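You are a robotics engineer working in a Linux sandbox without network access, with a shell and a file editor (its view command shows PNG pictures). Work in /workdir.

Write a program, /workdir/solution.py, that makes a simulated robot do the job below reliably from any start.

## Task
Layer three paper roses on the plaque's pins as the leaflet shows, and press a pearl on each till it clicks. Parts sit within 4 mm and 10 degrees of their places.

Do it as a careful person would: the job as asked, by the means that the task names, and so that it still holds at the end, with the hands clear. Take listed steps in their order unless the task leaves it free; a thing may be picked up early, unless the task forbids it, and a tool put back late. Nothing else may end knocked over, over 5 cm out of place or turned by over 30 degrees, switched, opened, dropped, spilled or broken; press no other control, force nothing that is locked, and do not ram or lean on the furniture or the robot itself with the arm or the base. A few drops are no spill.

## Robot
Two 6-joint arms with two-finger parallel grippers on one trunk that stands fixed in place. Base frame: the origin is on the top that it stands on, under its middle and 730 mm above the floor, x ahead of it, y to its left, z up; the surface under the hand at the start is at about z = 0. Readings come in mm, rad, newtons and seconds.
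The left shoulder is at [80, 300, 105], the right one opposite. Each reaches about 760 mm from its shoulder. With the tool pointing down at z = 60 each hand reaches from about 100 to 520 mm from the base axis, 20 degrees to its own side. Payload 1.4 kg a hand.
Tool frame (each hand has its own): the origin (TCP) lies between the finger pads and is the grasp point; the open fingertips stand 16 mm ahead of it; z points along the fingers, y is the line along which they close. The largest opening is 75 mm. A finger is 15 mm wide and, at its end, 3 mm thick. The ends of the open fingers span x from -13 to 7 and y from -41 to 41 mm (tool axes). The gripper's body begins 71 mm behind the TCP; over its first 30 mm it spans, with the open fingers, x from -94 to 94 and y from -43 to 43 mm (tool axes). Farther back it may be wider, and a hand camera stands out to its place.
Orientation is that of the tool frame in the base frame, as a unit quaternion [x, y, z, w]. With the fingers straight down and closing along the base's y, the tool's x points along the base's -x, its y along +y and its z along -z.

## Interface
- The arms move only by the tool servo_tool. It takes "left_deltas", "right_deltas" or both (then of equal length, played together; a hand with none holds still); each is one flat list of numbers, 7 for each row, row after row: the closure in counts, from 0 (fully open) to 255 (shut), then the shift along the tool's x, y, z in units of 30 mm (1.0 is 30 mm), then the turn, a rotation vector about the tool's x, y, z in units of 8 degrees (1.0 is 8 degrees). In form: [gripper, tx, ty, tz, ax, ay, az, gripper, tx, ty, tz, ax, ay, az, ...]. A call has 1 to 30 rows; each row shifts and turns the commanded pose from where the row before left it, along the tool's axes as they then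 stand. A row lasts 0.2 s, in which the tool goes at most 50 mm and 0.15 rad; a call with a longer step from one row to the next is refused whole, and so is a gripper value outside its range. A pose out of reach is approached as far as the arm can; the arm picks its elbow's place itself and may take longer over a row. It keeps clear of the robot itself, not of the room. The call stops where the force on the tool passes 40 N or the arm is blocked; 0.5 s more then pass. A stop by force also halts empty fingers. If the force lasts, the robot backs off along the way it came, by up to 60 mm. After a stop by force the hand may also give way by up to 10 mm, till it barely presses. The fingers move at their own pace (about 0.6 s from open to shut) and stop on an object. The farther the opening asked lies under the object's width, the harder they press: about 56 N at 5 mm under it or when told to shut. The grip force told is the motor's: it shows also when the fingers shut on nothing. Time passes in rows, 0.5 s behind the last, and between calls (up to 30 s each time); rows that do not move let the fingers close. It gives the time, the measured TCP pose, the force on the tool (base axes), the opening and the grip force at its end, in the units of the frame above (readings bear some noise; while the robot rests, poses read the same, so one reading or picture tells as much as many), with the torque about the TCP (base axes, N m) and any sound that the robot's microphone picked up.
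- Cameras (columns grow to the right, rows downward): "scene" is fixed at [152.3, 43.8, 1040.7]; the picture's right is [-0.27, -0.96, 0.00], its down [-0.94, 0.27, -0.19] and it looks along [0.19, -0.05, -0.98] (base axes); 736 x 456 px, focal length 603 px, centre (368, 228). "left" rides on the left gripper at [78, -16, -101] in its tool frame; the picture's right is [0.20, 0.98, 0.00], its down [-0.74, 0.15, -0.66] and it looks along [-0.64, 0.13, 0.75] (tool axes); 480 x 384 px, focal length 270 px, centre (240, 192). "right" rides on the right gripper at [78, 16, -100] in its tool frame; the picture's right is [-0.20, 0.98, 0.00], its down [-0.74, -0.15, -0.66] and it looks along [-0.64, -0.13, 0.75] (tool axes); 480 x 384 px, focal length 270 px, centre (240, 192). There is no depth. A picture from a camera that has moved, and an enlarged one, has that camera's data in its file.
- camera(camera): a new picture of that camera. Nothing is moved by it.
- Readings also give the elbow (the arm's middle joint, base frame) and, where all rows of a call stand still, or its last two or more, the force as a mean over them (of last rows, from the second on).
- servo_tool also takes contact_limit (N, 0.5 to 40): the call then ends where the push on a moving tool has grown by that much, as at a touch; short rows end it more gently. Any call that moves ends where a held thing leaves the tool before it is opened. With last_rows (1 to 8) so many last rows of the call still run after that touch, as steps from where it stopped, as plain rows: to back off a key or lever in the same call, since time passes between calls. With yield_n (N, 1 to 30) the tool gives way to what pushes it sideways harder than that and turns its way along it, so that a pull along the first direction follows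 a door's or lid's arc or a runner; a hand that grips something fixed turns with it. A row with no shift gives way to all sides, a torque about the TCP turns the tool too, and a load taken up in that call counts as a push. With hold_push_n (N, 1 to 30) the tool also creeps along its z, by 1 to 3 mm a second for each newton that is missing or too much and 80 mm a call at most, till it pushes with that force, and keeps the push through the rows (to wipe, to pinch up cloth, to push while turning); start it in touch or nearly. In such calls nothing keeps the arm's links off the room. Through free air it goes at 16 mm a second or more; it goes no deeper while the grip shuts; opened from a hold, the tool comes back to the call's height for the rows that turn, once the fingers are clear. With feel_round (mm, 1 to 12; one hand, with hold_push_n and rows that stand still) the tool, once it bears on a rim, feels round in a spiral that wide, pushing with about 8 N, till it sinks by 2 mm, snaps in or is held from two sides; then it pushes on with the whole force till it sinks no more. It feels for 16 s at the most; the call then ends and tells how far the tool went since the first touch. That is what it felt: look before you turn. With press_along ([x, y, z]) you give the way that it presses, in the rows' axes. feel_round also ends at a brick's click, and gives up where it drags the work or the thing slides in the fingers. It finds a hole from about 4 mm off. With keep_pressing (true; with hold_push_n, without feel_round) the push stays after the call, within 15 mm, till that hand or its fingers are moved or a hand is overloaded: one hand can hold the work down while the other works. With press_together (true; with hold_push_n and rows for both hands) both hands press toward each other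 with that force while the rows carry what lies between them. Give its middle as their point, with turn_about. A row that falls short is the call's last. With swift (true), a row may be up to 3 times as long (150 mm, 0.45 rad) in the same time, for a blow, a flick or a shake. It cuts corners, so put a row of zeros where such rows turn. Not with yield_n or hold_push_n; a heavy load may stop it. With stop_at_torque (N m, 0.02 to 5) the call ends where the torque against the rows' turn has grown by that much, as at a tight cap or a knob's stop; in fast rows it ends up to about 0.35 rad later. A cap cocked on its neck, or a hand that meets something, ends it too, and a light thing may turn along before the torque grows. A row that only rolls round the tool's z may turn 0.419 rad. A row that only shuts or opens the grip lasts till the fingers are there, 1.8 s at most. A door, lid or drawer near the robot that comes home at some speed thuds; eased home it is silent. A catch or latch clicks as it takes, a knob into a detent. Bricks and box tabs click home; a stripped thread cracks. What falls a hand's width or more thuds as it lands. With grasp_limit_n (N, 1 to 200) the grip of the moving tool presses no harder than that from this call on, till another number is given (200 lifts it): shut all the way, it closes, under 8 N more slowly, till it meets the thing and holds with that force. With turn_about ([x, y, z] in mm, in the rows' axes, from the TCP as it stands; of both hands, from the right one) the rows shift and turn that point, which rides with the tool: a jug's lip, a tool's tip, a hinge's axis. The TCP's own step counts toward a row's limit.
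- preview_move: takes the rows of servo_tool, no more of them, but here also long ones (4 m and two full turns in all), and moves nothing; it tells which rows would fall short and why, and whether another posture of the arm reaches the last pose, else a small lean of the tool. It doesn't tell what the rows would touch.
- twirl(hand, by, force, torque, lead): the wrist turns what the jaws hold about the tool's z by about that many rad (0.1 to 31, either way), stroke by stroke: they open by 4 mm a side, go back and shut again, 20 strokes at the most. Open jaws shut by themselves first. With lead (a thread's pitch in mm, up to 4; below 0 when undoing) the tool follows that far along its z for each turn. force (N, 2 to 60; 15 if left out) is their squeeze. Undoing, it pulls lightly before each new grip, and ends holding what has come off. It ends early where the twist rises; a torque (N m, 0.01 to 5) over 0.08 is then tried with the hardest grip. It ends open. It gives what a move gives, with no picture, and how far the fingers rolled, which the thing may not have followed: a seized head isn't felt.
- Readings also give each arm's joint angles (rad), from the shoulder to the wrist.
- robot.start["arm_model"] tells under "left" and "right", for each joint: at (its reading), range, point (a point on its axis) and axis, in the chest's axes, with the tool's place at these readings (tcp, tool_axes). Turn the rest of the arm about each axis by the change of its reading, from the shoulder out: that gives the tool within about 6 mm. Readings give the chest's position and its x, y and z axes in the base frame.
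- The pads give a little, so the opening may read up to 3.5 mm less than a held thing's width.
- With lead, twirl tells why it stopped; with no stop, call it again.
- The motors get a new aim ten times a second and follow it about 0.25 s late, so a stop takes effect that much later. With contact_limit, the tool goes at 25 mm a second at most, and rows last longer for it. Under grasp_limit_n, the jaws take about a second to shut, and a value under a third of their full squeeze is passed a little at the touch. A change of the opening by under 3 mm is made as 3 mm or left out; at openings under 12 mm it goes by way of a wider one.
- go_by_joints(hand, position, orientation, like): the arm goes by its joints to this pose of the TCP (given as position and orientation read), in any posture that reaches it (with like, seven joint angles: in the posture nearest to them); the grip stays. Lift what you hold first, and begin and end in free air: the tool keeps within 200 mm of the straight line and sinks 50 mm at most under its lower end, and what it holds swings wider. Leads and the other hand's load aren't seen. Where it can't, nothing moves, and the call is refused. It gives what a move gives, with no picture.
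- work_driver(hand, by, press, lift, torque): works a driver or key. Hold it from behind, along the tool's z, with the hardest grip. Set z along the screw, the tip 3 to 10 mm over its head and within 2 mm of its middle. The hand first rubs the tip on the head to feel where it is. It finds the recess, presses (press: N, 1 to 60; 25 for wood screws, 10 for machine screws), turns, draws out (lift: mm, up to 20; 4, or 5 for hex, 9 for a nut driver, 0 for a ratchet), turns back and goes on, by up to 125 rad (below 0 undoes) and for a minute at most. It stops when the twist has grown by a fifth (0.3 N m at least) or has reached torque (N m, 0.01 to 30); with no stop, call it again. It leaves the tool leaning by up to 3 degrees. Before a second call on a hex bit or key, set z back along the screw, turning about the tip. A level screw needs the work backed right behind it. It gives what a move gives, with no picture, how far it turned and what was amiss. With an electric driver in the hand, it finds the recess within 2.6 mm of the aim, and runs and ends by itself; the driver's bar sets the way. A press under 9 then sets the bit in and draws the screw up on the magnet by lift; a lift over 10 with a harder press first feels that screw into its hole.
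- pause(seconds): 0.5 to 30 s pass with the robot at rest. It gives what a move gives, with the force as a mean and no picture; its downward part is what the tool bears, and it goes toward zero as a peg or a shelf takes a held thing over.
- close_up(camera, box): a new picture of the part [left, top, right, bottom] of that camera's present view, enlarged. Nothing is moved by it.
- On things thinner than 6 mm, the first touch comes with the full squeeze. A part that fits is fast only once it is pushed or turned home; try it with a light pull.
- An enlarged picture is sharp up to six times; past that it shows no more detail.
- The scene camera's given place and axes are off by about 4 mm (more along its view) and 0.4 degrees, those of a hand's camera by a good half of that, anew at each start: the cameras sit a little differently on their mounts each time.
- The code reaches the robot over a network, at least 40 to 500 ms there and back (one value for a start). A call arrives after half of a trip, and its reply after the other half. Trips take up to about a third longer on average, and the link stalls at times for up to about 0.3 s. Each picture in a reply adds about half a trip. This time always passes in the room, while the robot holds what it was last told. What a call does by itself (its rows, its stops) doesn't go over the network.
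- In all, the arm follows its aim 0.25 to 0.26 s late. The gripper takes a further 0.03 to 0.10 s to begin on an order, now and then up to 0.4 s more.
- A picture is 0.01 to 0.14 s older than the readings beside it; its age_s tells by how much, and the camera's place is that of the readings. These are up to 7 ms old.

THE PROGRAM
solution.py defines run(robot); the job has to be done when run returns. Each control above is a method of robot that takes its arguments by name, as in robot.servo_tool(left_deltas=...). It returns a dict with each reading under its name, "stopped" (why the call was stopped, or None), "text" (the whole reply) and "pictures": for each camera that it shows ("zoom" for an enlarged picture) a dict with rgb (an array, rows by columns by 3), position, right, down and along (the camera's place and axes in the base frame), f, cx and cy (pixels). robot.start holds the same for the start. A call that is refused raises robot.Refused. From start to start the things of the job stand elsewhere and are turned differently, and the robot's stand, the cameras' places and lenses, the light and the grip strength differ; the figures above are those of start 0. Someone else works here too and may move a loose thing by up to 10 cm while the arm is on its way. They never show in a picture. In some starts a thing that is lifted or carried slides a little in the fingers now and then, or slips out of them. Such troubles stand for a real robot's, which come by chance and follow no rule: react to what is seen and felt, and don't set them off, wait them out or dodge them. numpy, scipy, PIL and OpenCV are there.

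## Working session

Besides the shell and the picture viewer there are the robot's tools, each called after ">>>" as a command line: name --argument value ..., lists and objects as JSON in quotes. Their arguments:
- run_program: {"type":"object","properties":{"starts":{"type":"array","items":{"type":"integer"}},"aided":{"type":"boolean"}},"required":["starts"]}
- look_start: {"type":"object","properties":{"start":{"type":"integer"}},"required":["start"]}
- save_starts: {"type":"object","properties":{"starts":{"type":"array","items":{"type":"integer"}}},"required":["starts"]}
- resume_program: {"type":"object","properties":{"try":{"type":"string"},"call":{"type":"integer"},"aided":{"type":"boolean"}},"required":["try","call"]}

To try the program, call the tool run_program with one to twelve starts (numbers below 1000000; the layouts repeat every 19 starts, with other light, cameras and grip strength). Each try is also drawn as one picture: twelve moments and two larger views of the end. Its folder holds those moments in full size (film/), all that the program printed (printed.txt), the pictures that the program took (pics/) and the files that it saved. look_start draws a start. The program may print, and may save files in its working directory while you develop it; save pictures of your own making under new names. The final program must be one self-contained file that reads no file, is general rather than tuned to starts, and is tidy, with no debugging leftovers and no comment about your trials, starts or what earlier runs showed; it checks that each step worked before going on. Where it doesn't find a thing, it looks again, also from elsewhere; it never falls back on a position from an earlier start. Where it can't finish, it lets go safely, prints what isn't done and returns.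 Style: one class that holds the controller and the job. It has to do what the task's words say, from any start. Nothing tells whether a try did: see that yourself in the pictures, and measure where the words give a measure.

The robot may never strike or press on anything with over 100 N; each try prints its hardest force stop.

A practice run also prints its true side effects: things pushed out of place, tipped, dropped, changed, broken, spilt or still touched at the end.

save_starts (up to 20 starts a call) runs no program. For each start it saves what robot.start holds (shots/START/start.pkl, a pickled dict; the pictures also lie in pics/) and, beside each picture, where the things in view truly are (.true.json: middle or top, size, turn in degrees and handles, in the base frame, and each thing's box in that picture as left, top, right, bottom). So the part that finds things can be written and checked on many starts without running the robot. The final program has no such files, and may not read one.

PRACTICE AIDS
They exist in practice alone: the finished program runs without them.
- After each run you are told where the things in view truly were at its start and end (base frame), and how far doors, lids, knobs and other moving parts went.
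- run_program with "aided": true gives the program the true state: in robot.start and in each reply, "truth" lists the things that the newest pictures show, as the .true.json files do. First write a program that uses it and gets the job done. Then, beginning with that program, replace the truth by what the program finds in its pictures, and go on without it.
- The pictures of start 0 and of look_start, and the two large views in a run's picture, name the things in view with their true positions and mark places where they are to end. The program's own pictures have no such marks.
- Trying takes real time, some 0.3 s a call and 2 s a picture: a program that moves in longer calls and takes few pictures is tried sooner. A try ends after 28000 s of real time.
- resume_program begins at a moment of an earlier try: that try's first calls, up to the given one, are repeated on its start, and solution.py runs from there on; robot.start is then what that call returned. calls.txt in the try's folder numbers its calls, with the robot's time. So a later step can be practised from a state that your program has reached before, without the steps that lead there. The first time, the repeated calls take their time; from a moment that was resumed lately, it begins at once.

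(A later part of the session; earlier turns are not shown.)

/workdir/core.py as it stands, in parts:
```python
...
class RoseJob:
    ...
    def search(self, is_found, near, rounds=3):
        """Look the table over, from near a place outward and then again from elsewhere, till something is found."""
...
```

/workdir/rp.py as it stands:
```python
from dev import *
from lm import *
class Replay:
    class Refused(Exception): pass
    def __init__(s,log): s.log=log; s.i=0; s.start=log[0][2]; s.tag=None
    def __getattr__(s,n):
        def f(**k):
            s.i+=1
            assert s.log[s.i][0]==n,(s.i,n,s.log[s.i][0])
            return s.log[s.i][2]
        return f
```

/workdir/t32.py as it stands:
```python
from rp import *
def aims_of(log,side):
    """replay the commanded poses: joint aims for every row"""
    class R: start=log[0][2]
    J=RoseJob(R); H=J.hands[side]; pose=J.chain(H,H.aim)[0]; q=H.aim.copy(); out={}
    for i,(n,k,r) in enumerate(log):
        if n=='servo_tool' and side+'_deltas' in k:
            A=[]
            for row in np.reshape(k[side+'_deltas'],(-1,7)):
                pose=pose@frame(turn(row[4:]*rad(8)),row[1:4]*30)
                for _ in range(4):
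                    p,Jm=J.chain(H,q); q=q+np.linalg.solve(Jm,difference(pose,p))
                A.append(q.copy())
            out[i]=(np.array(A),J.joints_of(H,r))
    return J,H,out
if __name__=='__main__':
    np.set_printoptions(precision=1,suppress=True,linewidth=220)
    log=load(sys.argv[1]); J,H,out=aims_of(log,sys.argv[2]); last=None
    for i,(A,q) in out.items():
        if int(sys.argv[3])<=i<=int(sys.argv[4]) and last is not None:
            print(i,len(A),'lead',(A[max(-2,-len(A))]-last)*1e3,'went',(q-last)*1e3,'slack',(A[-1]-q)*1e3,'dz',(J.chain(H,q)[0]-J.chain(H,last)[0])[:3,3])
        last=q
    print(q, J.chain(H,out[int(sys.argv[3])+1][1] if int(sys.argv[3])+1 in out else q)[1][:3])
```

View /workdir/runs/018_start6/film.png

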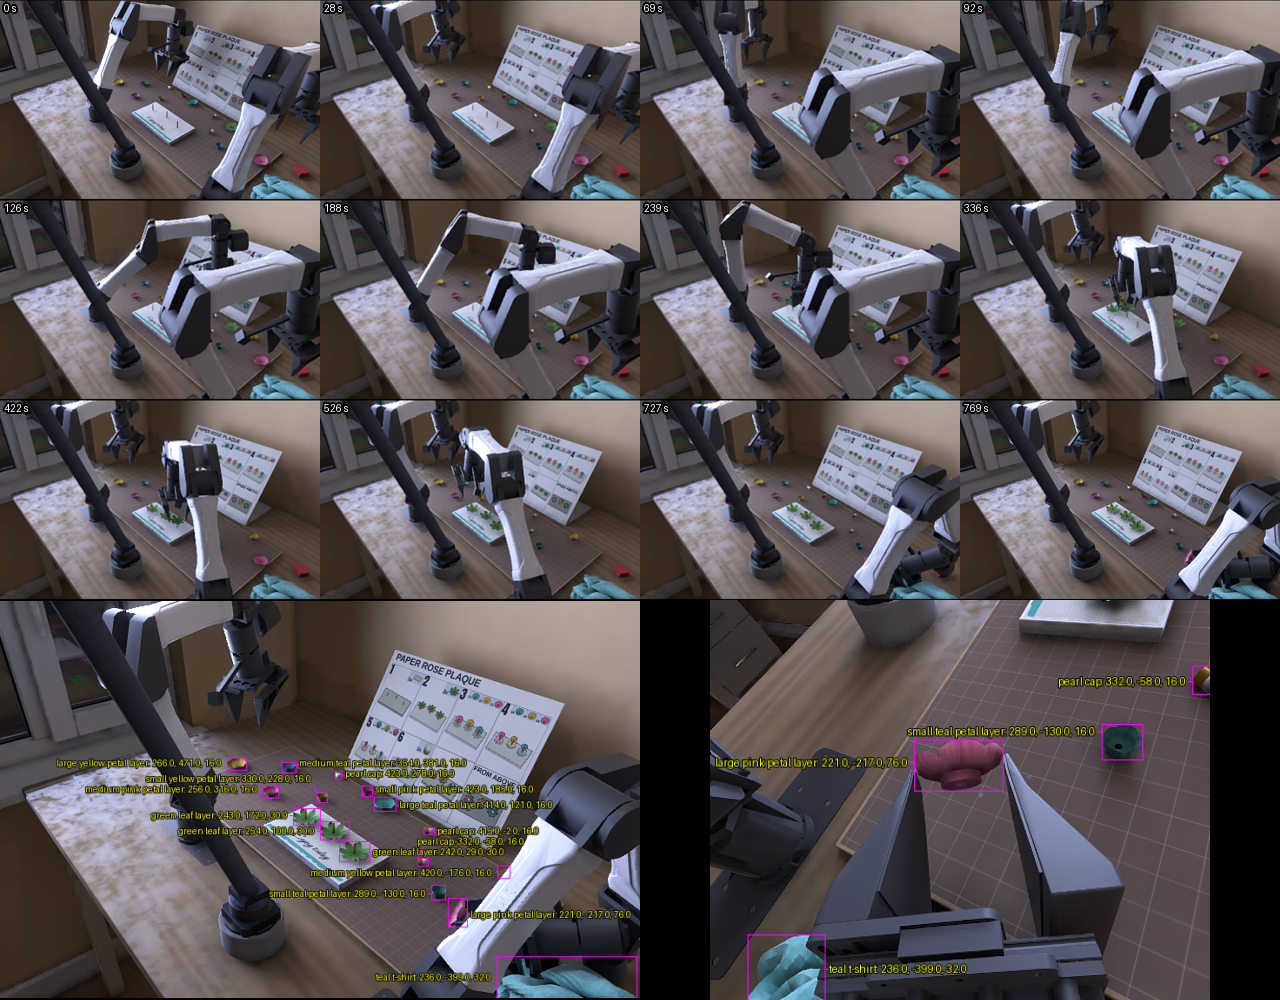

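```bash
cd /workdir && awk '/===== large 0/{f=1} f' runs/018_start6/out.txt | cut -c1-250 | head -90
```

```text
[216   432] ===== large 0
[216   432] plan large pink [ 329.6 -248.    16. ] tilt 0 az 0 n1 q[1.   0.95 0.   0.  ] | right head 10 (bear 8 r 290) lean 20 end None crowd 0.0 0.7s
[220   441]   inspect True large pink [ 329.5 -247.9   16. ] tilt 0 az 0 n2 q[1.   0.96 0.   0.  ]
[225   455]   pick True opening 45.3
[227   455]   hold [ 7.71  1.29 19.31] tilt [-19.61   1.03] clarity 2.48
[230   463]   check (array([ 0.14, -0.17]), np.float64(2.446756684903206)) base-pin [ 3.81 -2.56  1.01] axis [-1.2   1.69] open 45.3
[247   488]   lined 16 calls [ 1.48  3.97 10.95] plaque [219.74 110.23  -0.14]
[256   501]   check (array([0.81, 0.15]), np.float64(2.1967762926296635)) base-pin [ 2.45  5.39 27.12] axis [-0.09  1.41] open 45.3
[256   501] TROUBLE RuntimeError('it has slid in the fingers') ['thread', 'check_hold', 'check_hold']
[257   504]   put_down
[266   520]    found large pink [343.7  69.4  16. ] tilt 0 az 0 n1 q[1.   0.97 0.   0.  ]
[266   520]   put at [345.41  70.93  16.75]
[269   526]   seated False (-5.5, np.float64(3.041933360537965))
[269   526] plan large pink [343.7  69.4  16. ] tilt 0 az 0 n1 q[1.   0.97 0.   0.  ] | left head -40 (bear -41 r 365) lean 0 end None crowd 0.0 0.2s
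[275   543]   inspect True large pink [343.8  69.4  16. ] tilt 0 az 0 n2 q[0.99 0.94 0.   0.  ]
[280   557]   pick True opening 45.6
[282   557]   hold [ 0.29  1.12 19.64] tilt [ 0.36 -0.22] clarity 2.71
[285   563]   check (array([ 0.03, -0.23]), np.float64(2.1458507032034495)) base-pin [-0.54  1.09  4.53] axis [ 0.16 -0.39] open 45.6
[288   568]   lined 1 calls [0.33 0.   4.29] plaque [219.96 110.38   0.02]
[294   576]   check (array([0.01, 2.11]), np.float64(2.101631296450711)) base-pin [-1.13  1.16 -6.49] axis [ 2.38 -1.86] open 45.6
[294   576] TROUBLE RuntimeError('it has slid in the fingers') ['thread', 'check_hold', 'check_hold']
[295   580]   put_down
[305   597]    found large pink [345.6  70.6  16. ] tilt 0 az 0 n1 q[0.98 0.96 0.   0.  ]
[305   597]   put at [345.87  69.99  16.71]
[308   603]   seated False (-4.25, np.float64(2.785789917818618))
[308   603] plan large pink [345.6  70.6  16. ] tilt 0 az 0 n1 q[0.98 0.96 0.   0.  ] | left head -40 (bear -40 r 365) lean 0 end None crowd 0.0 0.2s
[312   611]   inspect True large pink [346.2  70.6  16. ] tilt 0 az 0 n2 q[0.99 0.95 0.   0.  ]
[316   623]   pick True opening 45.3
[318   623]   hold [-0.2   1.32 20.31] tilt [-0.24 -0.3 ] clarity 2.58
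[321   629]   check (array([-0.02, -0.18]), np.float64(2.2498470220422337)) base-pin [0.35 0.17 6.43] axis [ 0.29 -0.39] open 45.3
[326   637]   lined 3 calls [ 0.34 -0.25  2.59] plaque [219.96 110.35  -0.01]
[330   645]    !! servo_tool stopped in row 4 (left hand): the held thing left the tool; the commanded pose is now the measured one ['stopped in row 4 (left hand): the held thing left the tool; the commanded pose is now the measured one']
[330   645] TROUBLE RuntimeError('stopped in row 4 (left hand): the held thing left the tool; the commanded pose is now the measured one') ['thread', 'shift', 'follow', 'play_aims']
[337   655]   seated False (-3.0, np.float64(2.5805704676896806))
[341   660]    found large pink [219.8 253.4  20.5] tilt 35 az 110 n1 q[1.   0.89 0.17 0.  ]
[341   660] plan large pink [219.8 253.4  20.5] tilt 35 az 110 n1 q[1.   0.89 0.17 0.  ] | left head -70 (bear -19 r 162) lean 12 end -22 crowd 0.0 0.2s
[345   669]   inspect False large pink [218.2 265.8  17.7] tilt 16 az -102 n1 q[1.   0.85 0.14 0.  ]
[345   669]   pick False opening 61.5
[345   669] plan large pink [218.2 265.8  17.7] tilt 16 az -102 n1 q[1.   0.85 0.14 0.  ] | left head 70 (bear -15 r 156) lean 16 end 0 crowd 0.0 0.2s
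[350   682]   inspect False large pink [223.7 259.8  14.2] tilt 178 az -134 n2 q[0.99 0.91 0.01 0.  ]
[350   682]   pick False opening 61.5
[350   682] plan large pink [223.7 259.8  14.2] tilt 178 az -134 n2 q[0.99 0.91 0.01 0.  ] | right head 60 (bear 72 r 578) lean 36 end -52 crowd 0.3 0.5s
[356   702]   inspect True large pink [224.3 260.8  14. ] tilt 179 az -176 n3 q[0.99 0.95 0.1  0.  ]
[362   718]   pick True opening 45.6
[362   718]   put_down
[369   736] TROUBLE RuntimeError("the arm hasn't followed") ['put_down', 'put_down', 'settle', 'shift', 'follow']
[370   738] TROUBLE RuntimeError('a pose is out of reach') ['regain', 'go']
[371   740] TROUBLE RuntimeError('a pose is out of reach') ['regain', 'go']
[372   742] TROUBLE RuntimeError('a pose is out of reach') ['regain', 'go']
[373   743] TROUBLE RuntimeError('a pose is out of reach') ['regain', 'go']
[374   745] TROUBLE RuntimeError('a pose is out of reach') ['regain', 'go']
[375   747] TROUBLE RuntimeError('a pose is out of reach') ['regain', 'go']
[376   749] TROUBLE RuntimeError('a pose is out of reach') ['regain', 'go']
[377   751] TROUBLE RuntimeError('a pose is out of reach') ['regain', 'go']
[378   752] TROUBLE RuntimeError('a pose is out of reach') ['regain', 'go']
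[379   754] TROUBLE RuntimeError('a pose is out of reach') ['regain', 'go']
[380   756] TROUBLE RuntimeError('a pose is out of reach') ['regain', 'go']
[381   758] TROUBLE RuntimeError('a pose is out of reach') ['regain', 'go']
[382   760] TROUBLE RuntimeError('a pose is out of reach') ['regain', 'go']
[383   762] TROUBLE RuntimeError('a pose is out of reach') ['regain', 'go']
[384   763] TROUBLE RuntimeError('a pose is out of reach') ['regain', 'go']
[385   765] TROUBLE RuntimeError('a pose is out of reach') ['regain', 'go']
[386   767] TROUBLE RuntimeError('a pose is out of reach') ['regain', 'go']
[387   769] TROUBLE RuntimeError('a pose is out of reach') ['regain', 'go']
[387   769] END Traceback (most recent call last):
  File "solution.py", line 46, in run
    try: mapping(S,J) if n==900 else flips(S,J) if n in(901,903) else J.build()
                                                                      ~~~~~~~^^
  File "/workdir/core.py", line 1415, in build
    self.add(kind, index)
    ~~~~~~~~^^^^^^^^^^^^^
  File "/workdir/dev.py", line 44, in add
    s.robot.p('=====',kind,index); s.robot.tag=(kind,index); return super().add(kind,index)
                                                                    ~~~~~~~~~~~^^^^^^^^^^^^
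  File "/workdir/core.py", line 1408, in add
    raise LookupError(trouble)
LookupError: a pose is out of reach

[387   769] done [1, 1, 1] cpu 28.34
```

```bash
cd /workdir && for s in 1 2 4 5 7; do echo "--- $s"; grep -B9 -E "TROUBLE.*(slid|go on)" runs/018_start$s/out.txt | grep -E "plan|hold|check|lined|TROUBLE|bore"| sed -e 's/np.float64//; s/array//' | cut -c1-170; done; python t32.py 018_start6 left 283 294 | cut -c1-200;  python t32.py 018_start6 left 319 331 | cut -c1-200
```

```text
--- 1
[173   297]   check (([0.01, 0.01]), (3.764809590421774)) base-pin [ 0.37  0.18 -7.4 ] axis [0.45 1.38] open 57.2
[243   443] plan large pink [ 442.5 -362.3   16. ] tilt 0 az 0 n1 q[0.99 0.96 0.02 0.  ] | right head -10 (bear -8 r 358) lean 12 end None crowd 0.0 0.3s
[252   460]   hold [ 2.47  0.47 20.93] tilt [-11.59   0.01] clarity 3.25
[255   468]   check (([-0.31, -0.87]), (2.8219412310676057)) base-pin [0.59 0.23 8.04] axis [-0.37  0.43] open 45.8
[255   468] TROUBLE RuntimeError('it has slid in the fingers') ['thread', 'check_hold', 'check_hold']
--- 2
[544   870] plan small teal [420.3 197.6  16. ] tilt 0 az 0 n1 q[0.99 0.94 0.   0.  ] | left head -20 (bear -16 r 368) lean 4 end None crowd 0.0 0.3s
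[552   884]   hold [ 0.48 -0.78 20.32] tilt [-3.99  0.01] clarity 2.39
[555   889]   check (([ 0.1 , -0.05]), (2.306771839645291)) base-pin [-0.35  1.18  3.38] axis [-0.15 -0.6 ] open 24.4
[557   892]   lined 1 calls [0.34 0.35 3.26] plaque [339.72  50.28   0.1 ]
[562   898]   check (([0.21, 0.91]), (2.9019961472528997)) base-pin [-0.4   0.45 -7.54] axis [ 0.72 -1.41] open 24.0
[562   898] TROUBLE RuntimeError('it has slid in the fingers') ['thread', 'check_hold', 'check_hold']
--- 4
[ 95   160]   check (([-0.17,  0.18]), (4.004115754999828)) base-pin [ 0.02 -0.08 -7.56] axis [ 1.39 -1.35] open 56.7
[100   166] plan leaf green [ 445.3 -180.3   16. ] tilt 0 az 0 n1 q[0.99 0.9  0.02 0.  ] | right head 20 (bear 15 r 410) lean 4 end None crowd 0.0 0.2s
[114   192]   hold [ 3.05  0.07 19.22] tilt [-3.73  0.21] clarity 3.31
[117   198]   check (([-0.32, -2.15]), (2.967317509096524)) base-pin [-2.07 -1.73  3.12] axis [0.19 0.57] open 56.3
[117   198] TROUBLE RuntimeError('it has slid in the fingers') ['thread', 'check_hold', 'check_hold']
[520   810]   check (([ 0.03, -0.04]), (2.6125593609196733)) base-pin [ 1.78 -0.2   4.66] axis [ 1.05 -0.06] open 24.1
[529   820]   lined 7 calls [ 1.06 -0.33  4.3 ] plaque [319.88  10.4    0.01]
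[538   831]   check (([ 0.01, -0.05]), (2.6709039457737775)) base-pin [ 0.96 -0.95 -5.32] axis [ 2.53 -0.63] open 24.1
[541   834]   check (([-0.  , -0.09]), (2.608078702677365)) base-pin [1.53 0.79 6.4 ] axis [ 1.06 -0.29] open 24.1
[546   840]   lined 3 calls [-0.82  0.88  1.83] plaque [319.95  10.38   0.  ]
[555   851]   check (([-0.  , -0.02]), (2.776152528628162)) base-pin [ 0.12  0.16 -5.2 ] axis [ 3.08 -1.21] open 24.1
[558   854]   check (([ 0.03, -0.12]), (2.625848048666413)) base-pin [2.23 0.77 6.19] axis [ 0.92 -0.32] open 24.1
[563   860]   lined 3 calls [-0.45 -0.53  2.18] plaque [319.93  10.42  -0.01]
[572   871]   check (([0.02, 0.  ]), (2.770422298442001)) base-pin [ 0.02 -0.87 -5.21] axis [ 3.15 -0.93] open 24.1
[572   871] TROUBLE RuntimeError("it doesn't go on its pin") ['thread']
--- 5
[480   713]   check (([-0.  ,  0.11]), (2.8820222032615614)) base-pin [-0.47  0.28  4.55] axis [-0.05 -0.12] open 24.2
[483   716]   lined 1 calls [ 0.46 -0.33  4.39] plaque [319.67  10.38   0.1 ]
[492   726]   check (([-0.04,  0.21]), (3.1612686644006067)) base-pin [-0.02  0.18 -5.07] axis [ 0.95 -1.04] open 24.2
[495   728]   check (([-0.05,  0.19]), (2.718505397273131)) base-pin [-1.57 -0.98  4.16] axis [0.41 0.21] open 24.2
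[498   731]   lined 1 calls [-0.5   0.26  4.2 ] plaque [319.56  10.45   0.18]
[507   741]   check (([-0.11,  0.4 ]), (3.1063064988866502)) base-pin [-0.62  0.46 -4.92] axis [ 1.36 -1.34] open 24.2
[510   743]   check (([-0.1 ,  0.29]), (2.4842073870282446)) base-pin [-0.28 -0.81  6.51] axis [-0.44  0.48] open 24.2
[515   748]   lined 3 calls [-0.23 -0.93  2.62] plaque [319.56  10.44   0.19]
[524   757]   check (([-0.08,  0.4 ]), (3.030083339373952)) base-pin [-0.7  -0.48 -5.08] axis [ 0.84 -0.61] open 24.2
[524   757] TROUBLE RuntimeError("it doesn't go on its pin") ['thread']
--- 7
[295   366]   check (([-0.21,  0.03]), (2.8602268646161906)) base-pin [ 1.92 -0.86  2.59] axis [0.2  0.34] open 45.2
[301   371]   lined 5 calls [ 0.58 -0.16  2.7 ] plaque [339.97 -50.32   0.02]
[310   381]   check (([-0.23, -0.02]), (2.8487876956727463)) base-pin [ 1.26 -0.04 -2.65] axis [ 0.59 -0.42] open 45.2
[313   383]   check (([-0.23, -0.04]), (2.781566324025118)) base-pin [ 0.98 -0.83  2.91] axis [0.35 0.29] open 45.2
[319   388]   lined 5 calls [-0.19  0.66  2.91] plaque [340.07 -50.37  -0.02]
[328   398]   check (([-0.26, -0.01]), (2.760389732862214)) base-pin [ 0.85  1.   -2.56] axis [ 0.62 -0.64] open 45.2
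[331   400]   check (([-0.24, -0.03]), (2.6810334102846007)) base-pin [ 0.04 -0.16  2.22] axis [0.45 0.33] open 45.2
[334   401]   lined 3 calls [-0.58 -0.72  2.26] plaque [340.05 -50.33   0.01]
[343   411]   check (([-0.22,  0.05]), (2.783869492189551)) base-pin [ 0.5  -1.   -3.05] axis [ 0.6  -0.06] open 45.2
[343   411] TROUBLE RuntimeError("it doesn't go on its pin") ['thread']
[370   453]   lined 1 calls [-0.46  0.07  3.67] plaque [340.07 -50.35   0.03]
[379   463]   check (([-0.11, -0.05]), (3.6825462170035235)) base-pin [ 0.95  0.42 -6.8 ] axis [ 1.08 -0.84] open 45.5
[384   468] plan large teal [491.7   3.   16. ] tilt 0 az 0 n1 q[0.99 0.95 0.   0.  ] | right head 40 (bear 35 r 523) lean 20 end None crowd 0.0 0.6s
[397   495]   hold [ 3.06 -1.1  17.13] tilt [-19.46  -0.08] clarity 2.29
[400   501]   check (([-0.17,  0.8 ]), (1.9898167357045033)) base-pin [-1.82 -1.82  2.33] axis [0.51 0.41] open 45.5
[400   501] TROUBLE RuntimeError('it has slid in the fingers') ['thread', 'check_hold', 'check_hold']
283 19 lead [ -64.7 -620.2  625.4   10.4   18.4  -23.6] went [ -51.9 -630.3  611.    29.2    4.8  -12. ] slack [-4.8 -8.6 -2.9 -2.7  0.4 -2.8] dz [-112.9  113.2   48.4]
286 4 lead [ -2.5   0.2  -0.  -22.9 -13.9  -1.9] went [-0.6 -0.6  0.6 -8.   0.5 -0.1] slack [-1.8  0.8 -0.6  1.2 -1.3 -1.8] dz [ 1.6 -0.9 -0.2]
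287 4 lead [ -1.5   2.7  -2.6  18.7 -15.3  -1.4] went [-1.9  1.2 -0.1  2.8 -2.1  0. ] slack [ 0.4  1.4 -2.5  0.3  1.6 -1.4] dz [-0.5  0.5 -0.1]
289 4 lead [ -2.9  34.5  -0.4 -20.3   0.8  -2.2] went [-0.8 22.5  1.6 -1.8 -0.9  0.2] slack [-2.1 -5.1 -2.  -2.6  1.7 -2.4] dz [-0.6  0.4 -5. ]
290 4 lead [ -1.5  34.2  -2.6 -24.    1.2  -1.4] went [-0.6 11.6  1.3 -2.3  0.4 -2.1] slack [-1.   6.5 -3.9 -3.5  0.8  0.7] dz [ 0.   0.4 -2.7]
291 4 lead [ -1.5  35.1  -2.6 -24.4   1.2  -1.4] went [-0.1 15.8 -0.5 -0.5  0.1 -0. ] slack [-1.5  2.5 -2.1 -7.5  1.1 -1.4] dz [-0.2  0.2 -3.2]
292 4 lead [ -1.5  34.7  -2.6 -28.4   1.2  -1.4] went [ 1.8  3.8  0.8 -1.9 -1.9 -0. ] slack [-3.4 14.2 -3.5 -7.8  3.1 -1.3] dz [-0.4 -0.6 -1. ]
[-0.3 -0.4  1.9  1.3  1.6  0.1] [[  60.8   80.6 -147.7 -227.5  -55.    17. ]
 [-179.1   28.7  -52.7  -81.1  156.9  -40.6]
 [   0.  -169.1 -273.7  -36.2   -2.7    0.9]]
319 19 lead [ -56.8 -610.9  615.6   23.3   17.7   16.4] went [ -50.4 -630.3  597.2   46.3    4.5    7.1] slack [ 2.  -1.5  0.9 -5.9 -0.4 -0.1] dz [-114.6  112.    50.5]
322 4 lead [ -2.4  37.6   0.6 -25.6 -16.2  -0.6] went [ -2.   18.    2.9 -12.2  -2.3  -0.2] slack [-0.4 -0.7 -2.2  4.  -0.2 -0.4] dz [ 1.4 -0.9 -4.7]
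323 4 lead [-0.9  3.2 -2.8 21.4 -0.6  0. ] went [ 1.4  1.4 -0.6  5.9 -0.3  0.1] slack [-2.4  1.8 -2.2 -1.  -0.4 -0. ] dz [-1.3  0.5  0. ]
325 4 lead [-2.   1.4 -0.7 16.8 -1.1 -0.4] went [ 0.2 -0.3 -0.2  2.1 -0.2  0. ] slack [-2.2  1.7 -0.5 -2.  -1.  -0.4] dz [-0.4  0.2  0.2]
327 4 lead [ -2.4  38.   -0.8 -21.8  -1.   -0.7] went [ 3.2 22.9  0.9 -2.9  0.6  1.9] slack [-5.6 -4.5 -1.6 -2.1 -1.6 -2.5] dz [-0.7 -0.4 -5. ]
328 4 lead [ -0.9  37.3  -2.8 -22.3  18.    0. ] went [ 1.6  6.1  0.3 -0.9  0.6  0.1] slack [-2.5 12.6 -3.1 -4.6  3.8 -0.1] dz [-0.2 -0.2 -1.3]
329 4 lead [ -0.9  39.8  -2.8 -25.   21.1   0. ] went [ 0.8 10.3 -1.6  2.2 -1.6  0.1] slack [-1.8  9.4 -1.2 -8.3  7.3 -0.1] dz [-0.6 -0.1 -1.7]
330 4 lead [ -0.9  40.8  -2.8 -26.4  24.1   0. ] went [-0.6 19.9 -2.1 -2.9  7.4 -2.1] slack [-0.3  0.2 -0.7 -6.   2.1  2.1] dz [ 1.4  0.8 -3.8]
[-0.3 -0.4  1.9  1.3  1.6  0.1] [[  60.8   80.6 -147.7 -227.5  -55.    17. ]
 [-179.1   28.7  -52.7  -81.1  156.9  -40.6]
 [   0.  -169.1 -273.7  -36.2   -2.7    0.9]]
```

```bash
cd /workdir && grep MAP runs/018_start900/out.txt | head -3 | cut -c1-700; python - <<'EOF'
import re
for l in open('/workdir/runs/018_start900/out.txt'):
    if 'MAP' in l:
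        a=l.split('MAP ')[1].split(' ',4); m=re.search(r'row (\d+): ([^;)]*)',a[4])
        print(a[:4],(300-10*int(m[1]),m[2][:34]) if m else None,end=' | ' if a[3]!='-36' else '\n')
EOF
```

```text
[ 14    26] MAP 0 14 0 36 left hand would fall short: row 9, 10, 11, 12, 13, 14, 15, 16, 17, 18, 19, 20, 21, 22, 23 (row 9: the arm would meet the robot's body; short by 6.0 mm and 0.0 rad; no clear posture reaches the last pose from here)
[ 14    26] MAP 0 14 0 20 left hand would fall short: row 10, 11, 12, 13, 14, 15, 16, 17, 18, 19, 20, 21, 22, 23 (row 10: the arm would meet the robot's body; short by 8.0 mm and 0.0 rad; no clear posture reaches the last pose from here)
[ 14    26] MAP 0 14 0 0 left hand would fall short: row 15, 16, 17, 18, 19, 20, 21, 22, 23 (row 15: the arm would meet the robot's body; short by 12.0 mm and 0.0 rad; no clear posture reaches the last pose from here)
['0', '14', '0', '36'] (210, "the arm would meet the robot's bod") | ['0', '14', '0', '20'] (200, "the arm would meet the robot's bod") | ['0', '14', '0', '0'] (150, "the arm would meet the robot's bod") | ['0', '14', '0', '-20'] (110, "the arm would meet the robot's bod") | ['0', '14', '0', '-36'] (290, 'joint 4 at its end (1 is at the sh')
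['0', '14', '45', '36'] (130, "the arm would meet the robot's bod") | ['0', '14', '45', '20'] (120, "the arm would meet the robot's bod") | ['0', '14', '45', '0'] (90, "the arm would meet the robot's bod") | ['0', '14', '45', '-20'] None | ['0', '14', '45', '-36'] None
['0', '14', '90', '36'] (150, 'joint 6 at its end (1 is at the sh') | ['0', '14', '90', '20'] (120, "the arm would meet the robot's bod") | ['0', '14', '90', '0'] (120, "the arm would meet the robot's bod") | ['0', '14', '90', '-20'] (120, "the arm would meet the robot's bod") | ['0', '14', '90', '-36'] (100, "the arm would meet the robot's bod")
['0', '14', '-60', '36'] (130, "the arm would meet the robot's bod") | ['0', '14', '-60', '20'] (130, "the arm would meet the robot's bod") | ['0', '14', '-60', '0'] (110, "the arm would meet the robot's bod") | ['0', '14', '-60', '-20'] (90, "the arm would meet the robot's bod") | ['0', '14', '-60', '-36'] (90, "the arm would meet the robot's bod")
['0', '46', '0', '36'] (220, "the arm would meet the robot's bod") | ['0', '46', '0', '20'] (190, "the arm would meet the robot's bod") | ['0', '46', '0', '0'] (140, "the arm would meet the robot's bod") | ['0', '46', '0', '-20'] (90, "the arm would meet the robot's bod") | ['0', '46', '0', '-36'] (290, 'joint 4 at its end (1 is at the sh')
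['0', '46', '45', '36'] (140, "the arm would meet the robot's bod") | ['0', '46', '45', '20'] (120, "the arm would meet the robot's bod") | ['0', '46', '45', '0'] (90, "the arm would meet the robot's bod") | ['0', '46', '45', '-20'] (70, "the arm would meet the robot's bod") | ['0', '46', '45', '-36'] (290, 'joint 4 at its end (1 is at the sh')
['0', '46', '90', '36'] (150, 'joint 6 at its end (1 is at the sh') | ['0', '46', '90', '20'] (120, "the arm would meet the robot's bod") | ['0', '46', '90', '0'] (120, "the arm would meet the robot's bod") | ['0', '46', '90', '-20'] (120, "the arm would meet the robot's bod") | ['0', '46', '90', '-36'] (110, "the arm would meet the robot's bod")
['0', '46', '-60', '36'] (140, "the arm would meet the robot's bod") | ['0', '46', '-60', '20'] (130, "the arm would meet the robot's bod") | ['0', '46', '-60', '0'] (110, "the arm would meet the robot's bod") | ['0', '46', '-60', '-20'] (90, "the arm would meet the robot's bod") | ['0', '46', '-60', '-36'] (80, "the arm would meet the robot's bod")
['0', '90', '0', '36'] (210, "the arm would meet the robot's bod") | ['0', '90', '0', '20'] (150, "the arm would meet the robot's bod") | ['0', '90', '0', '0'] (90, "the arm would meet the robot's bod") | ['0', '90', '0', '-20'] (290, 'joint 4 at its end (1 is at the sh') | ['0', '90', '0', '-36'] (290, 'joint 4 at its end (1 is at the sh')
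['0', '90', '45', '36'] (110, "the arm would meet the robot's bod") | ['0', '90', '45', '20'] (90, "the arm would meet the robot's bod") | ['0', '90', '45', '0'] (90, "the arm would meet the robot's bod") | ['0', '90', '45', '-20'] (90, "the arm would meet the robot's bod") | ['0', '90', '45', '-36'] (290, 'joint 4 at its end (1 is at the sh')
['0', '90', '90', '36'] (150, 'joint 4, 6 at its end (1 is at the') | ['0', '90', '90', '20'] (110, "the arm would meet the robot's bod") | ['0', '90', '90', '0'] (110, "the arm would meet the robot's bod") | ['0', '90', '90', '-20'] (100, "the arm would meet the robot's bod") | ['0', '90', '90', '-36'] (100, "the arm would meet the robot's bod")
['0', '90', '-60', '36'] (120, "the arm would meet the robot's bod") | ['0', '90', '-60', '20'] (110, "the arm would meet the robot's bod") | ['0', '90', '-60', '0'] (100, "the arm would meet the robot's bod") | ['0', '90', '-60', '-20'] (100, "the arm would meet the robot's bod") | ['0', '90', '-60', '-36'] (290, 'joint 4 at its end (1 is at the sh')
['-60', '14', '0', '36'] (250, "the arm would meet the robot's bod") | ['-60', '14', '0', '20'] (200, "the arm would meet the robot's bod") | ['-60', '14', '0', '0'] (150, "the arm would meet the robot's bod") | ['-60', '14', '0', '-20'] (110, "the arm would meet the robot's bod") | ['-60', '14', '0', '-36'] (290, 'joint 4 at its end (1 is at the sh')
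['-60', '14', '45', '36'] (140, "the arm would meet the robot's bod") | ['-60', '14', '45', '20'] (120, "the arm would meet the robot's bod") | ['-60', '14', '45', '0'] (100, "the arm would meet the robot's bod") | ['-60', '14', '45', '-20'] (70, "the arm would meet the robot's bod") | ['-60', '14', '45', '-36'] (70, "the arm would meet the robot's bod")
['-60', '14', '90', '36'] (160, "the arm would meet the robot's bod") | ['-60', '14', '90', '20'] (150, "the arm would meet the robot's bod") | ['-60', '14', '90', '0'] (140, "the arm would meet the robot's bod") | ['-60', '14', '90', '-20'] (130, "the arm would meet the robot's bod") | ['-60', '14', '90', '-36'] (120, "the arm would meet the robot's bod")
['-60', '14', '-60', '36'] (150, "the arm would meet the robot's bod") | ['-60', '14', '-60', '20'] (150, "the arm would meet the robot's bod") | ['-60', '14', '-60', '0'] (140, "the arm would meet the robot's bod") | ['-60', '14', '-60', '-20'] (140, "the arm would meet the robot's bod") | ['-60', '14', '-60', '-36'] (140, "the arm would meet the robot's bod")
['-60', '46', '0', '36'] (220, "the arm would meet the robot's bod") | ['-60', '46', '0', '20'] (190, "the arm would meet the robot's bod") | ['-60', '46', '0', '0'] (140, "the arm would meet the robot's bod") | ['-60', '46', '0', '-20'] (100, "the arm would meet the robot's bod") | ['-60', '46', '0', '-36'] (290, 'joint 4 at its end (1 is at the sh')
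['-60', '46', '45', '36'] (140, "the arm would meet the robot's bod") | ['-60', '46', '45', '20'] (120, "the arm would meet the robot's bod") | ['-60', '46', '45', '0'] (100, "the arm would meet the robot's bod") | ['-60', '46', '45', '-20'] (80, "the arm would meet the robot's bod") | ['-60', '46', '45', '-36'] (290, 'joint 4 at its end (1 is at the sh')
['-60', '46', '90', '36'] (150, 'joint 6 at its end (1 is at the sh') | ['-60', '46', '90', '20'] (130, "the arm would meet the robot's bod") | ['-60', '46', '90', '0'] (130, "the arm would meet the robot's bod") | ['-60', '46', '90', '-20'] (130, "the arm would meet the robot's bod") | ['-60', '46', '90', '-36'] (130, "the arm would meet the robot's bod")
['-60', '46', '-60', '36'] (140, "the arm would meet the robot's bod") | ['-60', '46', '-60', '20'] (140, "the arm would meet the robot's bod") | ['-60', '46', '-60', '0'] (130, "the arm would meet the robot's bod") | ['-60', '46', '-60', '-20'] (130, "the arm would meet the robot's bod") | ['-60', '46', '-60', '-36'] (130, "the arm would meet the robot's bod")
['-60', '90', '0', '36'] (210, "the arm would meet the robot's bod") | ['-60', '90', '0', '20'] (150, "the arm would meet the robot's bod") | ['-60', '90', '0', '0'] (90, "the arm would meet the robot's bod") | ['-60', '90', '0', '-20'] (290, 'joint 4 at its end (1 is at the sh') | ['-60', '90', '0', '-36'] (290, 'joint 4 at its end (1 is at the sh')
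['-60', '90', '45', '36'] (110, "the arm would meet the robot's bod") | ['-60', '90', '45', '20'] (90, "the arm would meet the robot's bod") | ['-60', '90', '45', '0'] (90, "the arm would meet the robot's bod") | ['-60', '90', '45', '-20'] (90, "the arm would meet the robot's bod") | ['-60', '90', '45', '-36'] (290, 'joint 4 at its end (1 is at the sh')
['-60', '90', '90', '36'] (150, 'joint 4, 6 at its end (1 is at the') | ['-60', '90', '90', '20'] (110, "the arm would meet the robot's bod") | ['-60', '90', '90', '0'] (100, "the arm would meet the robot's bod") | ['-60', '90', '90', '-20'] (100, "the arm would meet the robot's bod") | ['-60', '90', '90', '-36'] (100, "the arm would meet the robot's bod")
['-60', '90', '-60', '36'] (120, "the arm would meet the robot's bod") | ['-60', '90', '-60', '20'] (110, "the arm would meet the robot's bod") | ['-60', '90', '-60', '0'] (100, "the arm would meet the robot's bod") | ['-60', '90', '-60', '-20'] (100, "the arm would meet the robot's bod") | ['-60', '90', '-60', '-36'] (290, 'joint 4 at its end (1 is at the sh')
```

```bash
cd /workdir && ls && wc -l src/*.py && cat build.sh && cat solution.py && cat dev.py
```

```text
__pycache__
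build.sh
core.py
dev.py
grid.py
kin.py
lib.py
lm.py
mont.py
pics
rp.py
runs
s012.py
s014.py
s016.py
shots
solution.py
src
start0
t1.py
t10.py
t11.py
t12.py
t13.py
t14.py
t15.py
t16.py
t17.py
t18.py
t19.py
t2.py
t20.py
t21.py
t22.py
t23.py
t24.py
t25.py
t26.py
t27.py
t28.py
t29.py
t3.py
t30.py
t31.py
t32.py
t33.py
t34.py
t35.py
t36.py
t4.py
t40.py
t41.py
t5.py
t6.py
t7.py
t8.py
t9.py
tmp
  203 src/a_head.py
  225 src/b_arm.py
  280 src/c_see.py
   18 src/d_hole.py
  204 src/d_parts.py
  144 src/e_plan.py
   79 src/f_round.py
  179 src/g_hold.py
   85 src/h_job.py
   10 src/y_tmp.py
 1427 total
cd /workdir; cat src/[a-y]_*.py > core.py
import sys,os; sys.path.insert(0,'/workdir')
from dev import *
def mapping(S,J):
    import core
    H=J.hands['left']; J.calibrate(H); core.CAMERA_ROOM=0
    J.go(H,[J.round_foot(H,300,0,100,0)])
    for out in (0,-60):
      for z in (14,46,90):
        for tw in (0,45,90,-60):
          for lean in (36,20,0,-20,-36):
            aim=H.aim.copy(); rows=[]; rs=[]; last=J.chain(H,aim)[0]
            for r in range(290,69,-10):
                b=rad(out); P=pose_with(attitude(b+rad(tw),rad(lean)),np.r_[H.points[0,:2]+r*np.array([np.cos(b),np.sin(b)]),z])
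                d=inverse(last)@P; last=P; rows+=[H.grip,*(d[:3,3]/30),*(turn_vector(d[:3,:3])/rad(8))]; rs.append(r)
            try: t=S.r.preview_move(left_deltas=[float(x) for x in rows])['text']
            except S.Refused as e: t=str(e)
            S.p('MAP',out,z,tw,lean,t.replace('\n',' | ')[:900])
def flips(S,J):
    J.locate_plaque([view for hand in J.hands.values() for view in J.calibrate(hand)])
    J.search(lambda: len(J.parts)>=15,J.mat+(0,380),1)
    for n,kind in enumerate(('small','medium','large','leaf')*2):
      try:
        J.recover(); S.tag=('flip',kind)
        c=[p for p in J.parts if p.kind==kind and p.axis[2]==1 and not hasattr(p,'done')]
        p=min(c,key=lambda p:J.distance(J.nearest_hand(p.centre),p.centre)); H=J.nearest_hand(p.centre)
        opts=[(J.crowding(J.grasp(p,h,rad(-36))[None],p)[0]+J.strain(H,J.grasp(p,h,rad(-36))),h) for h in rad(np.arange(0,360,10))]
        pl=Record(part=p,hand=H,pose=J.grasp(p,min(opts)[1],rad(-36)),lean=rad(-36),end=0,index=1)
        if min(opts)[0]>10 or not J.pick(pl): continue
        spots=np.mgrid[-40:81:20,-300:301:20].reshape(2,-1).T+J.mat; spots=spots[(J.distance(H,spots)>340)&(J.distance(H,spots)<440)]
        sp=spots[J.gaps(np.c_[spots,9+0*spots[:,0]],None).argmax()]; b=J.bearing(H,sp)
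        J.travel(H,pose_with(attitude(b,0),np.r_[sp,150]))
        path=[H.joints]
        J.go(H,[pose_with(attitude(b,rad(l)),np.r_[sp,z]) for l,z in((45,160),(85,165),(100,165))])
        H.load=None; J.set_grip(H,75,4)
        J.go(H,[pose_with(attitude(b,rad(l)),np.r_[sp,z]) for l,z in((85,170),(45,160),(0,120))])
        n0=set(map(id,J.parts)); J.observe(H,J.look(H)); new=[q for q in J.parts if id(q) not in n0]
        S.p('DROPPED',kind,'at',sp,[desc(q) for q in new])
        for q in new[:1]:
            q.done=1; b=J.bearing(H,q.centre); S.tag=('dropped',kind)
            for tw,l,z in((0,0,50),(50,20,50),(-50,-20,50),(0,0,110)):
                J.travel(H,pose_with(attitude(b+rad(tw),rad(l)),np.r_[q.centre[:2],z])); v=J.look(H); J.enlarge(H,v,q.centre,WIDTHS[kind]/2+16)
      except (RuntimeError,S.Refused,ValueError) as e: J.trouble(e)
def run(robot):
    S=Spy(robot); S.budget=1100
    J=Dev(S); n=int(os.getcwd().split('start')[-1])
    try: mapping(S,J) if n==900 else flips(S,J) if n in(901,903) else J.build()
    except BaseException as e: S.p('END',traceback.format_exc())
    S.p('done',J.heights,'cpu',time.process_time()); S.save()
import sys,pickle,time,traceback; sys.path.insert(0,'/workdir')
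from core import *
np.set_printoptions(precision=2,suppress=True,linewidth=220)
def pack(r):
    r=dict(r); r['pictures']={k:dict(v,rgb=None,jpg=cv2.imencode('.jpg',np.asarray(v['rgb'])[...,::-1],[cv2.IMWRITE_JPEG_QUALITY,97,cv2.IMWRITE_JPEG_SAMPLING_FACTOR,cv2.IMWRITE_JPEG_SAMPLING_FACTOR_444])[1].tobytes()) for k,v in (r.get('pictures') or {}).items()}; return r
def unjpg(b): return np.ascontiguousarray(cv2.imdecode(np.frombuffer(b,np.uint8),1)[...,::-1])
class Spy:
    def __init__(s,robot): s.r=robot; s.start=robot.start; s.Refused=robot.Refused; s.log=[('start',{},robot.start)]; s.out=open('out.txt','w',buffering=1); s.clock=0; s.tag=None; s.budget=400; s.f=open('log.stream','wb'); s.done=0
    def __getattr__(s,n):
        def f(**k):
            if len(s.log)>s.budget: raise KeyboardInterrupt('budget')
            s.save()
            try: r=getattr(s.r,n)(**k)
            except s.Refused as e: s.p('   !! refused',n,e); raise
            s.log.append((n,dict(k,tag=s.tag),pack(r))); s.clock=r.get('clock',s.clock)
            extra=[l for l in r['text'].split('\n') if not l.startswith(('clock','left_','right_','chest','left joints allow','right joints allow'))]
            if n not in('camera','close_up') and (r['stopped'] or extra): s.p('   !!',n,r['stopped'],extra)
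            return r
        return f
    def p(s,*a): print(f'[{len(s.log)-1:3d} {s.clock:5.0f}]',*[round(float(x),2) if isinstance(x,(float,np.floating)) else x for x in a],file=s.out)
    def save(s):
        while s.done<len(s.log): pickle.dump(s.log[s.done],s.f); s.log[s.done]=None; s.done+=1
        s.f.flush()
rad=np.radians
def bearing(H,p): return np.arctan2(p[1]-H.points[0,1],p[0]-H.points[0,0])
def held(R,tip,off=(0,0,TIP)): return frame(R,np.asarray(tip,float)-R@off)
def desc(p): return f"{p.kind} {p.colour} {p.centre.round(1)} tilt {np.degrees(np.arccos(p.axis[2])):.0f} az {np.degrees(np.arctan2(p.axis[1],p.axis[0])):.0f} n{len(p.sightings)} q{np.round(getattr(p,'quality',0),2)}"
def pdesc(J,pl):
    R=pl.pose[:3,:3]; return f"{pl.hand.side} head {np.degrees(np.arctan2(-R[0,1],R[1,1])):.0f} (bear {np.degrees(J.bearing(pl.hand,pl.part.centre)):.0f} r {J.distance(pl.hand,pl.part.centre):.0f}) lean {np.degrees(pl.lean):.0f} end {None if pl.end is None else round(np.degrees(pl.end))} crowd {J.crowding(pl.pose[None],pl.part)[0]:.1f}"

class Dev(RoseJob):
    def stash(s,v,**k):
        s.robot.log[-1][1]['view']={**{a:b for a,b in vars(v).items() if a not in('free','maps','on_grid','rgb','slopes')},'grid':len(getattr(v,'on_grid',())),'mat':s.mat,'plaque':s.plaque,'heights':list(s.heights),**k}; v.call=len(s.robot.log)-1
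    def look(s,h):
        v=super().look(h); s.stash(v,tool=s.tool(h),mount=h.mount,opening=h.opening); return v
    def enlarge(s,h,v,p,r):
        z=super().enlarge(h,v,p,r); s.stash(z,point=p,tool=s.tool(h),mount=h.mount,opening=h.opening,why=sys._getframe(1).f_code.co_name,load=h.load and h.load.part.kind); return z
    def name_blob(s,close,kinds,colour,centre):
        r=super().name_blob(close,kinds,colour,centre)
        s.robot.p('   unnamed',kinds,colour,centre.round()) if r is None else s.robot.p('   found',desc(r))
        return r
    def trouble(s,e): s.robot.p('TROUBLE',repr(e),[f.name for f in traceback.extract_tb(e.__traceback__)][2:])
    def add(s,kind,index):
        s.robot.p('=====',kind,index); s.robot.tag=(kind,index); return super().add(kind,index)
    def plan(s,*a):
        t=time.process_time(); pl=super().plan(*a); s.robot.p('plan',desc(pl.part),'|',pdesc(s,pl),f'{time.process_time()-t:.1f}s'); return pl
    def inspect(s,h,p):
        r=super().inspect(h,p); s.robot.p('  inspect',r,desc(p)); return r
    def pick(s,pl):
        r=super().pick(pl); s.robot.p('  pick',r,'opening',pl.hand.opening); return r
    def put_down(s,pl):
        s.robot.p('  put_down'); super().put_down(pl); s.robot.p('  put at',s.last_seen[pl.part.kind,pl.part.colour])
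    def measure_hold(s,pl):
        try: super().measure_hold(pl)
        finally: s.robot.p('  hold',getattr(pl,'base',None),'tilt',np.degrees(getattr(pl,'axis',UP)[:2]),'clarity',getattr(pl,'clarity',None))
    def check_hold(s,pl,v):
        try: super().check_hold(pl,v)
        finally: s.robot.p('  check',getattr(pl,'slid',None),'base-pin',carry(s.tool(pl.hand),pl.base)-s.pin(pl.index),'axis',np.degrees((s.tool(pl.hand)[:3,:3]@pl.axis)[:2]),'open',pl.hand.opening)
    def line_up(s,h,point,index,offset,tol):
        n=len(s.robot.log); super().line_up(h,point,index,offset,tol); s.robot.p('  lined',len(s.robot.log)-n,'calls',carry(s.tool(h),point)-s.pin(index),'plaque',s.plaque*[1,1,57.3])
    def bear_down(s,h,most,thru):
        a=s.tool(h)[:3,3]; super().bear_down(h,most,thru); s.robot.p('  bore',most,s.tool(h)[:3,3]-a,'clicked',s.has_clicked)
    def track_plaque(s,v):
        a=s.plaque; r=super().track_plaque(v)
        if not r or np.linalg.norm((s.plaque-a)*[1,1,100])>1: s.robot.p('   plaque',r,(s.plaque-a)*[1,1,57.3],v.plaque_fit)
        return r
    def is_on_pin(s,*a):
        r=super().is_on_pin(*a); s.robot.p('  seated',r,getattr(s,'seat_info','')); return r
def getview(log,i):
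    v=Record(**log[i][1]['view']); v.rgb=list(log[i][2]['pictures'].values())[0]['rgb']; h=Record(side=v.side,mount=v.mount,opening=v.opening); v.free=RoseJob.free_of_gripper(h,v)
    J=RoseJob(None); J.mat,J.plaque,J.heights=v.mat,v.plaque,v.heights; return J,v
```

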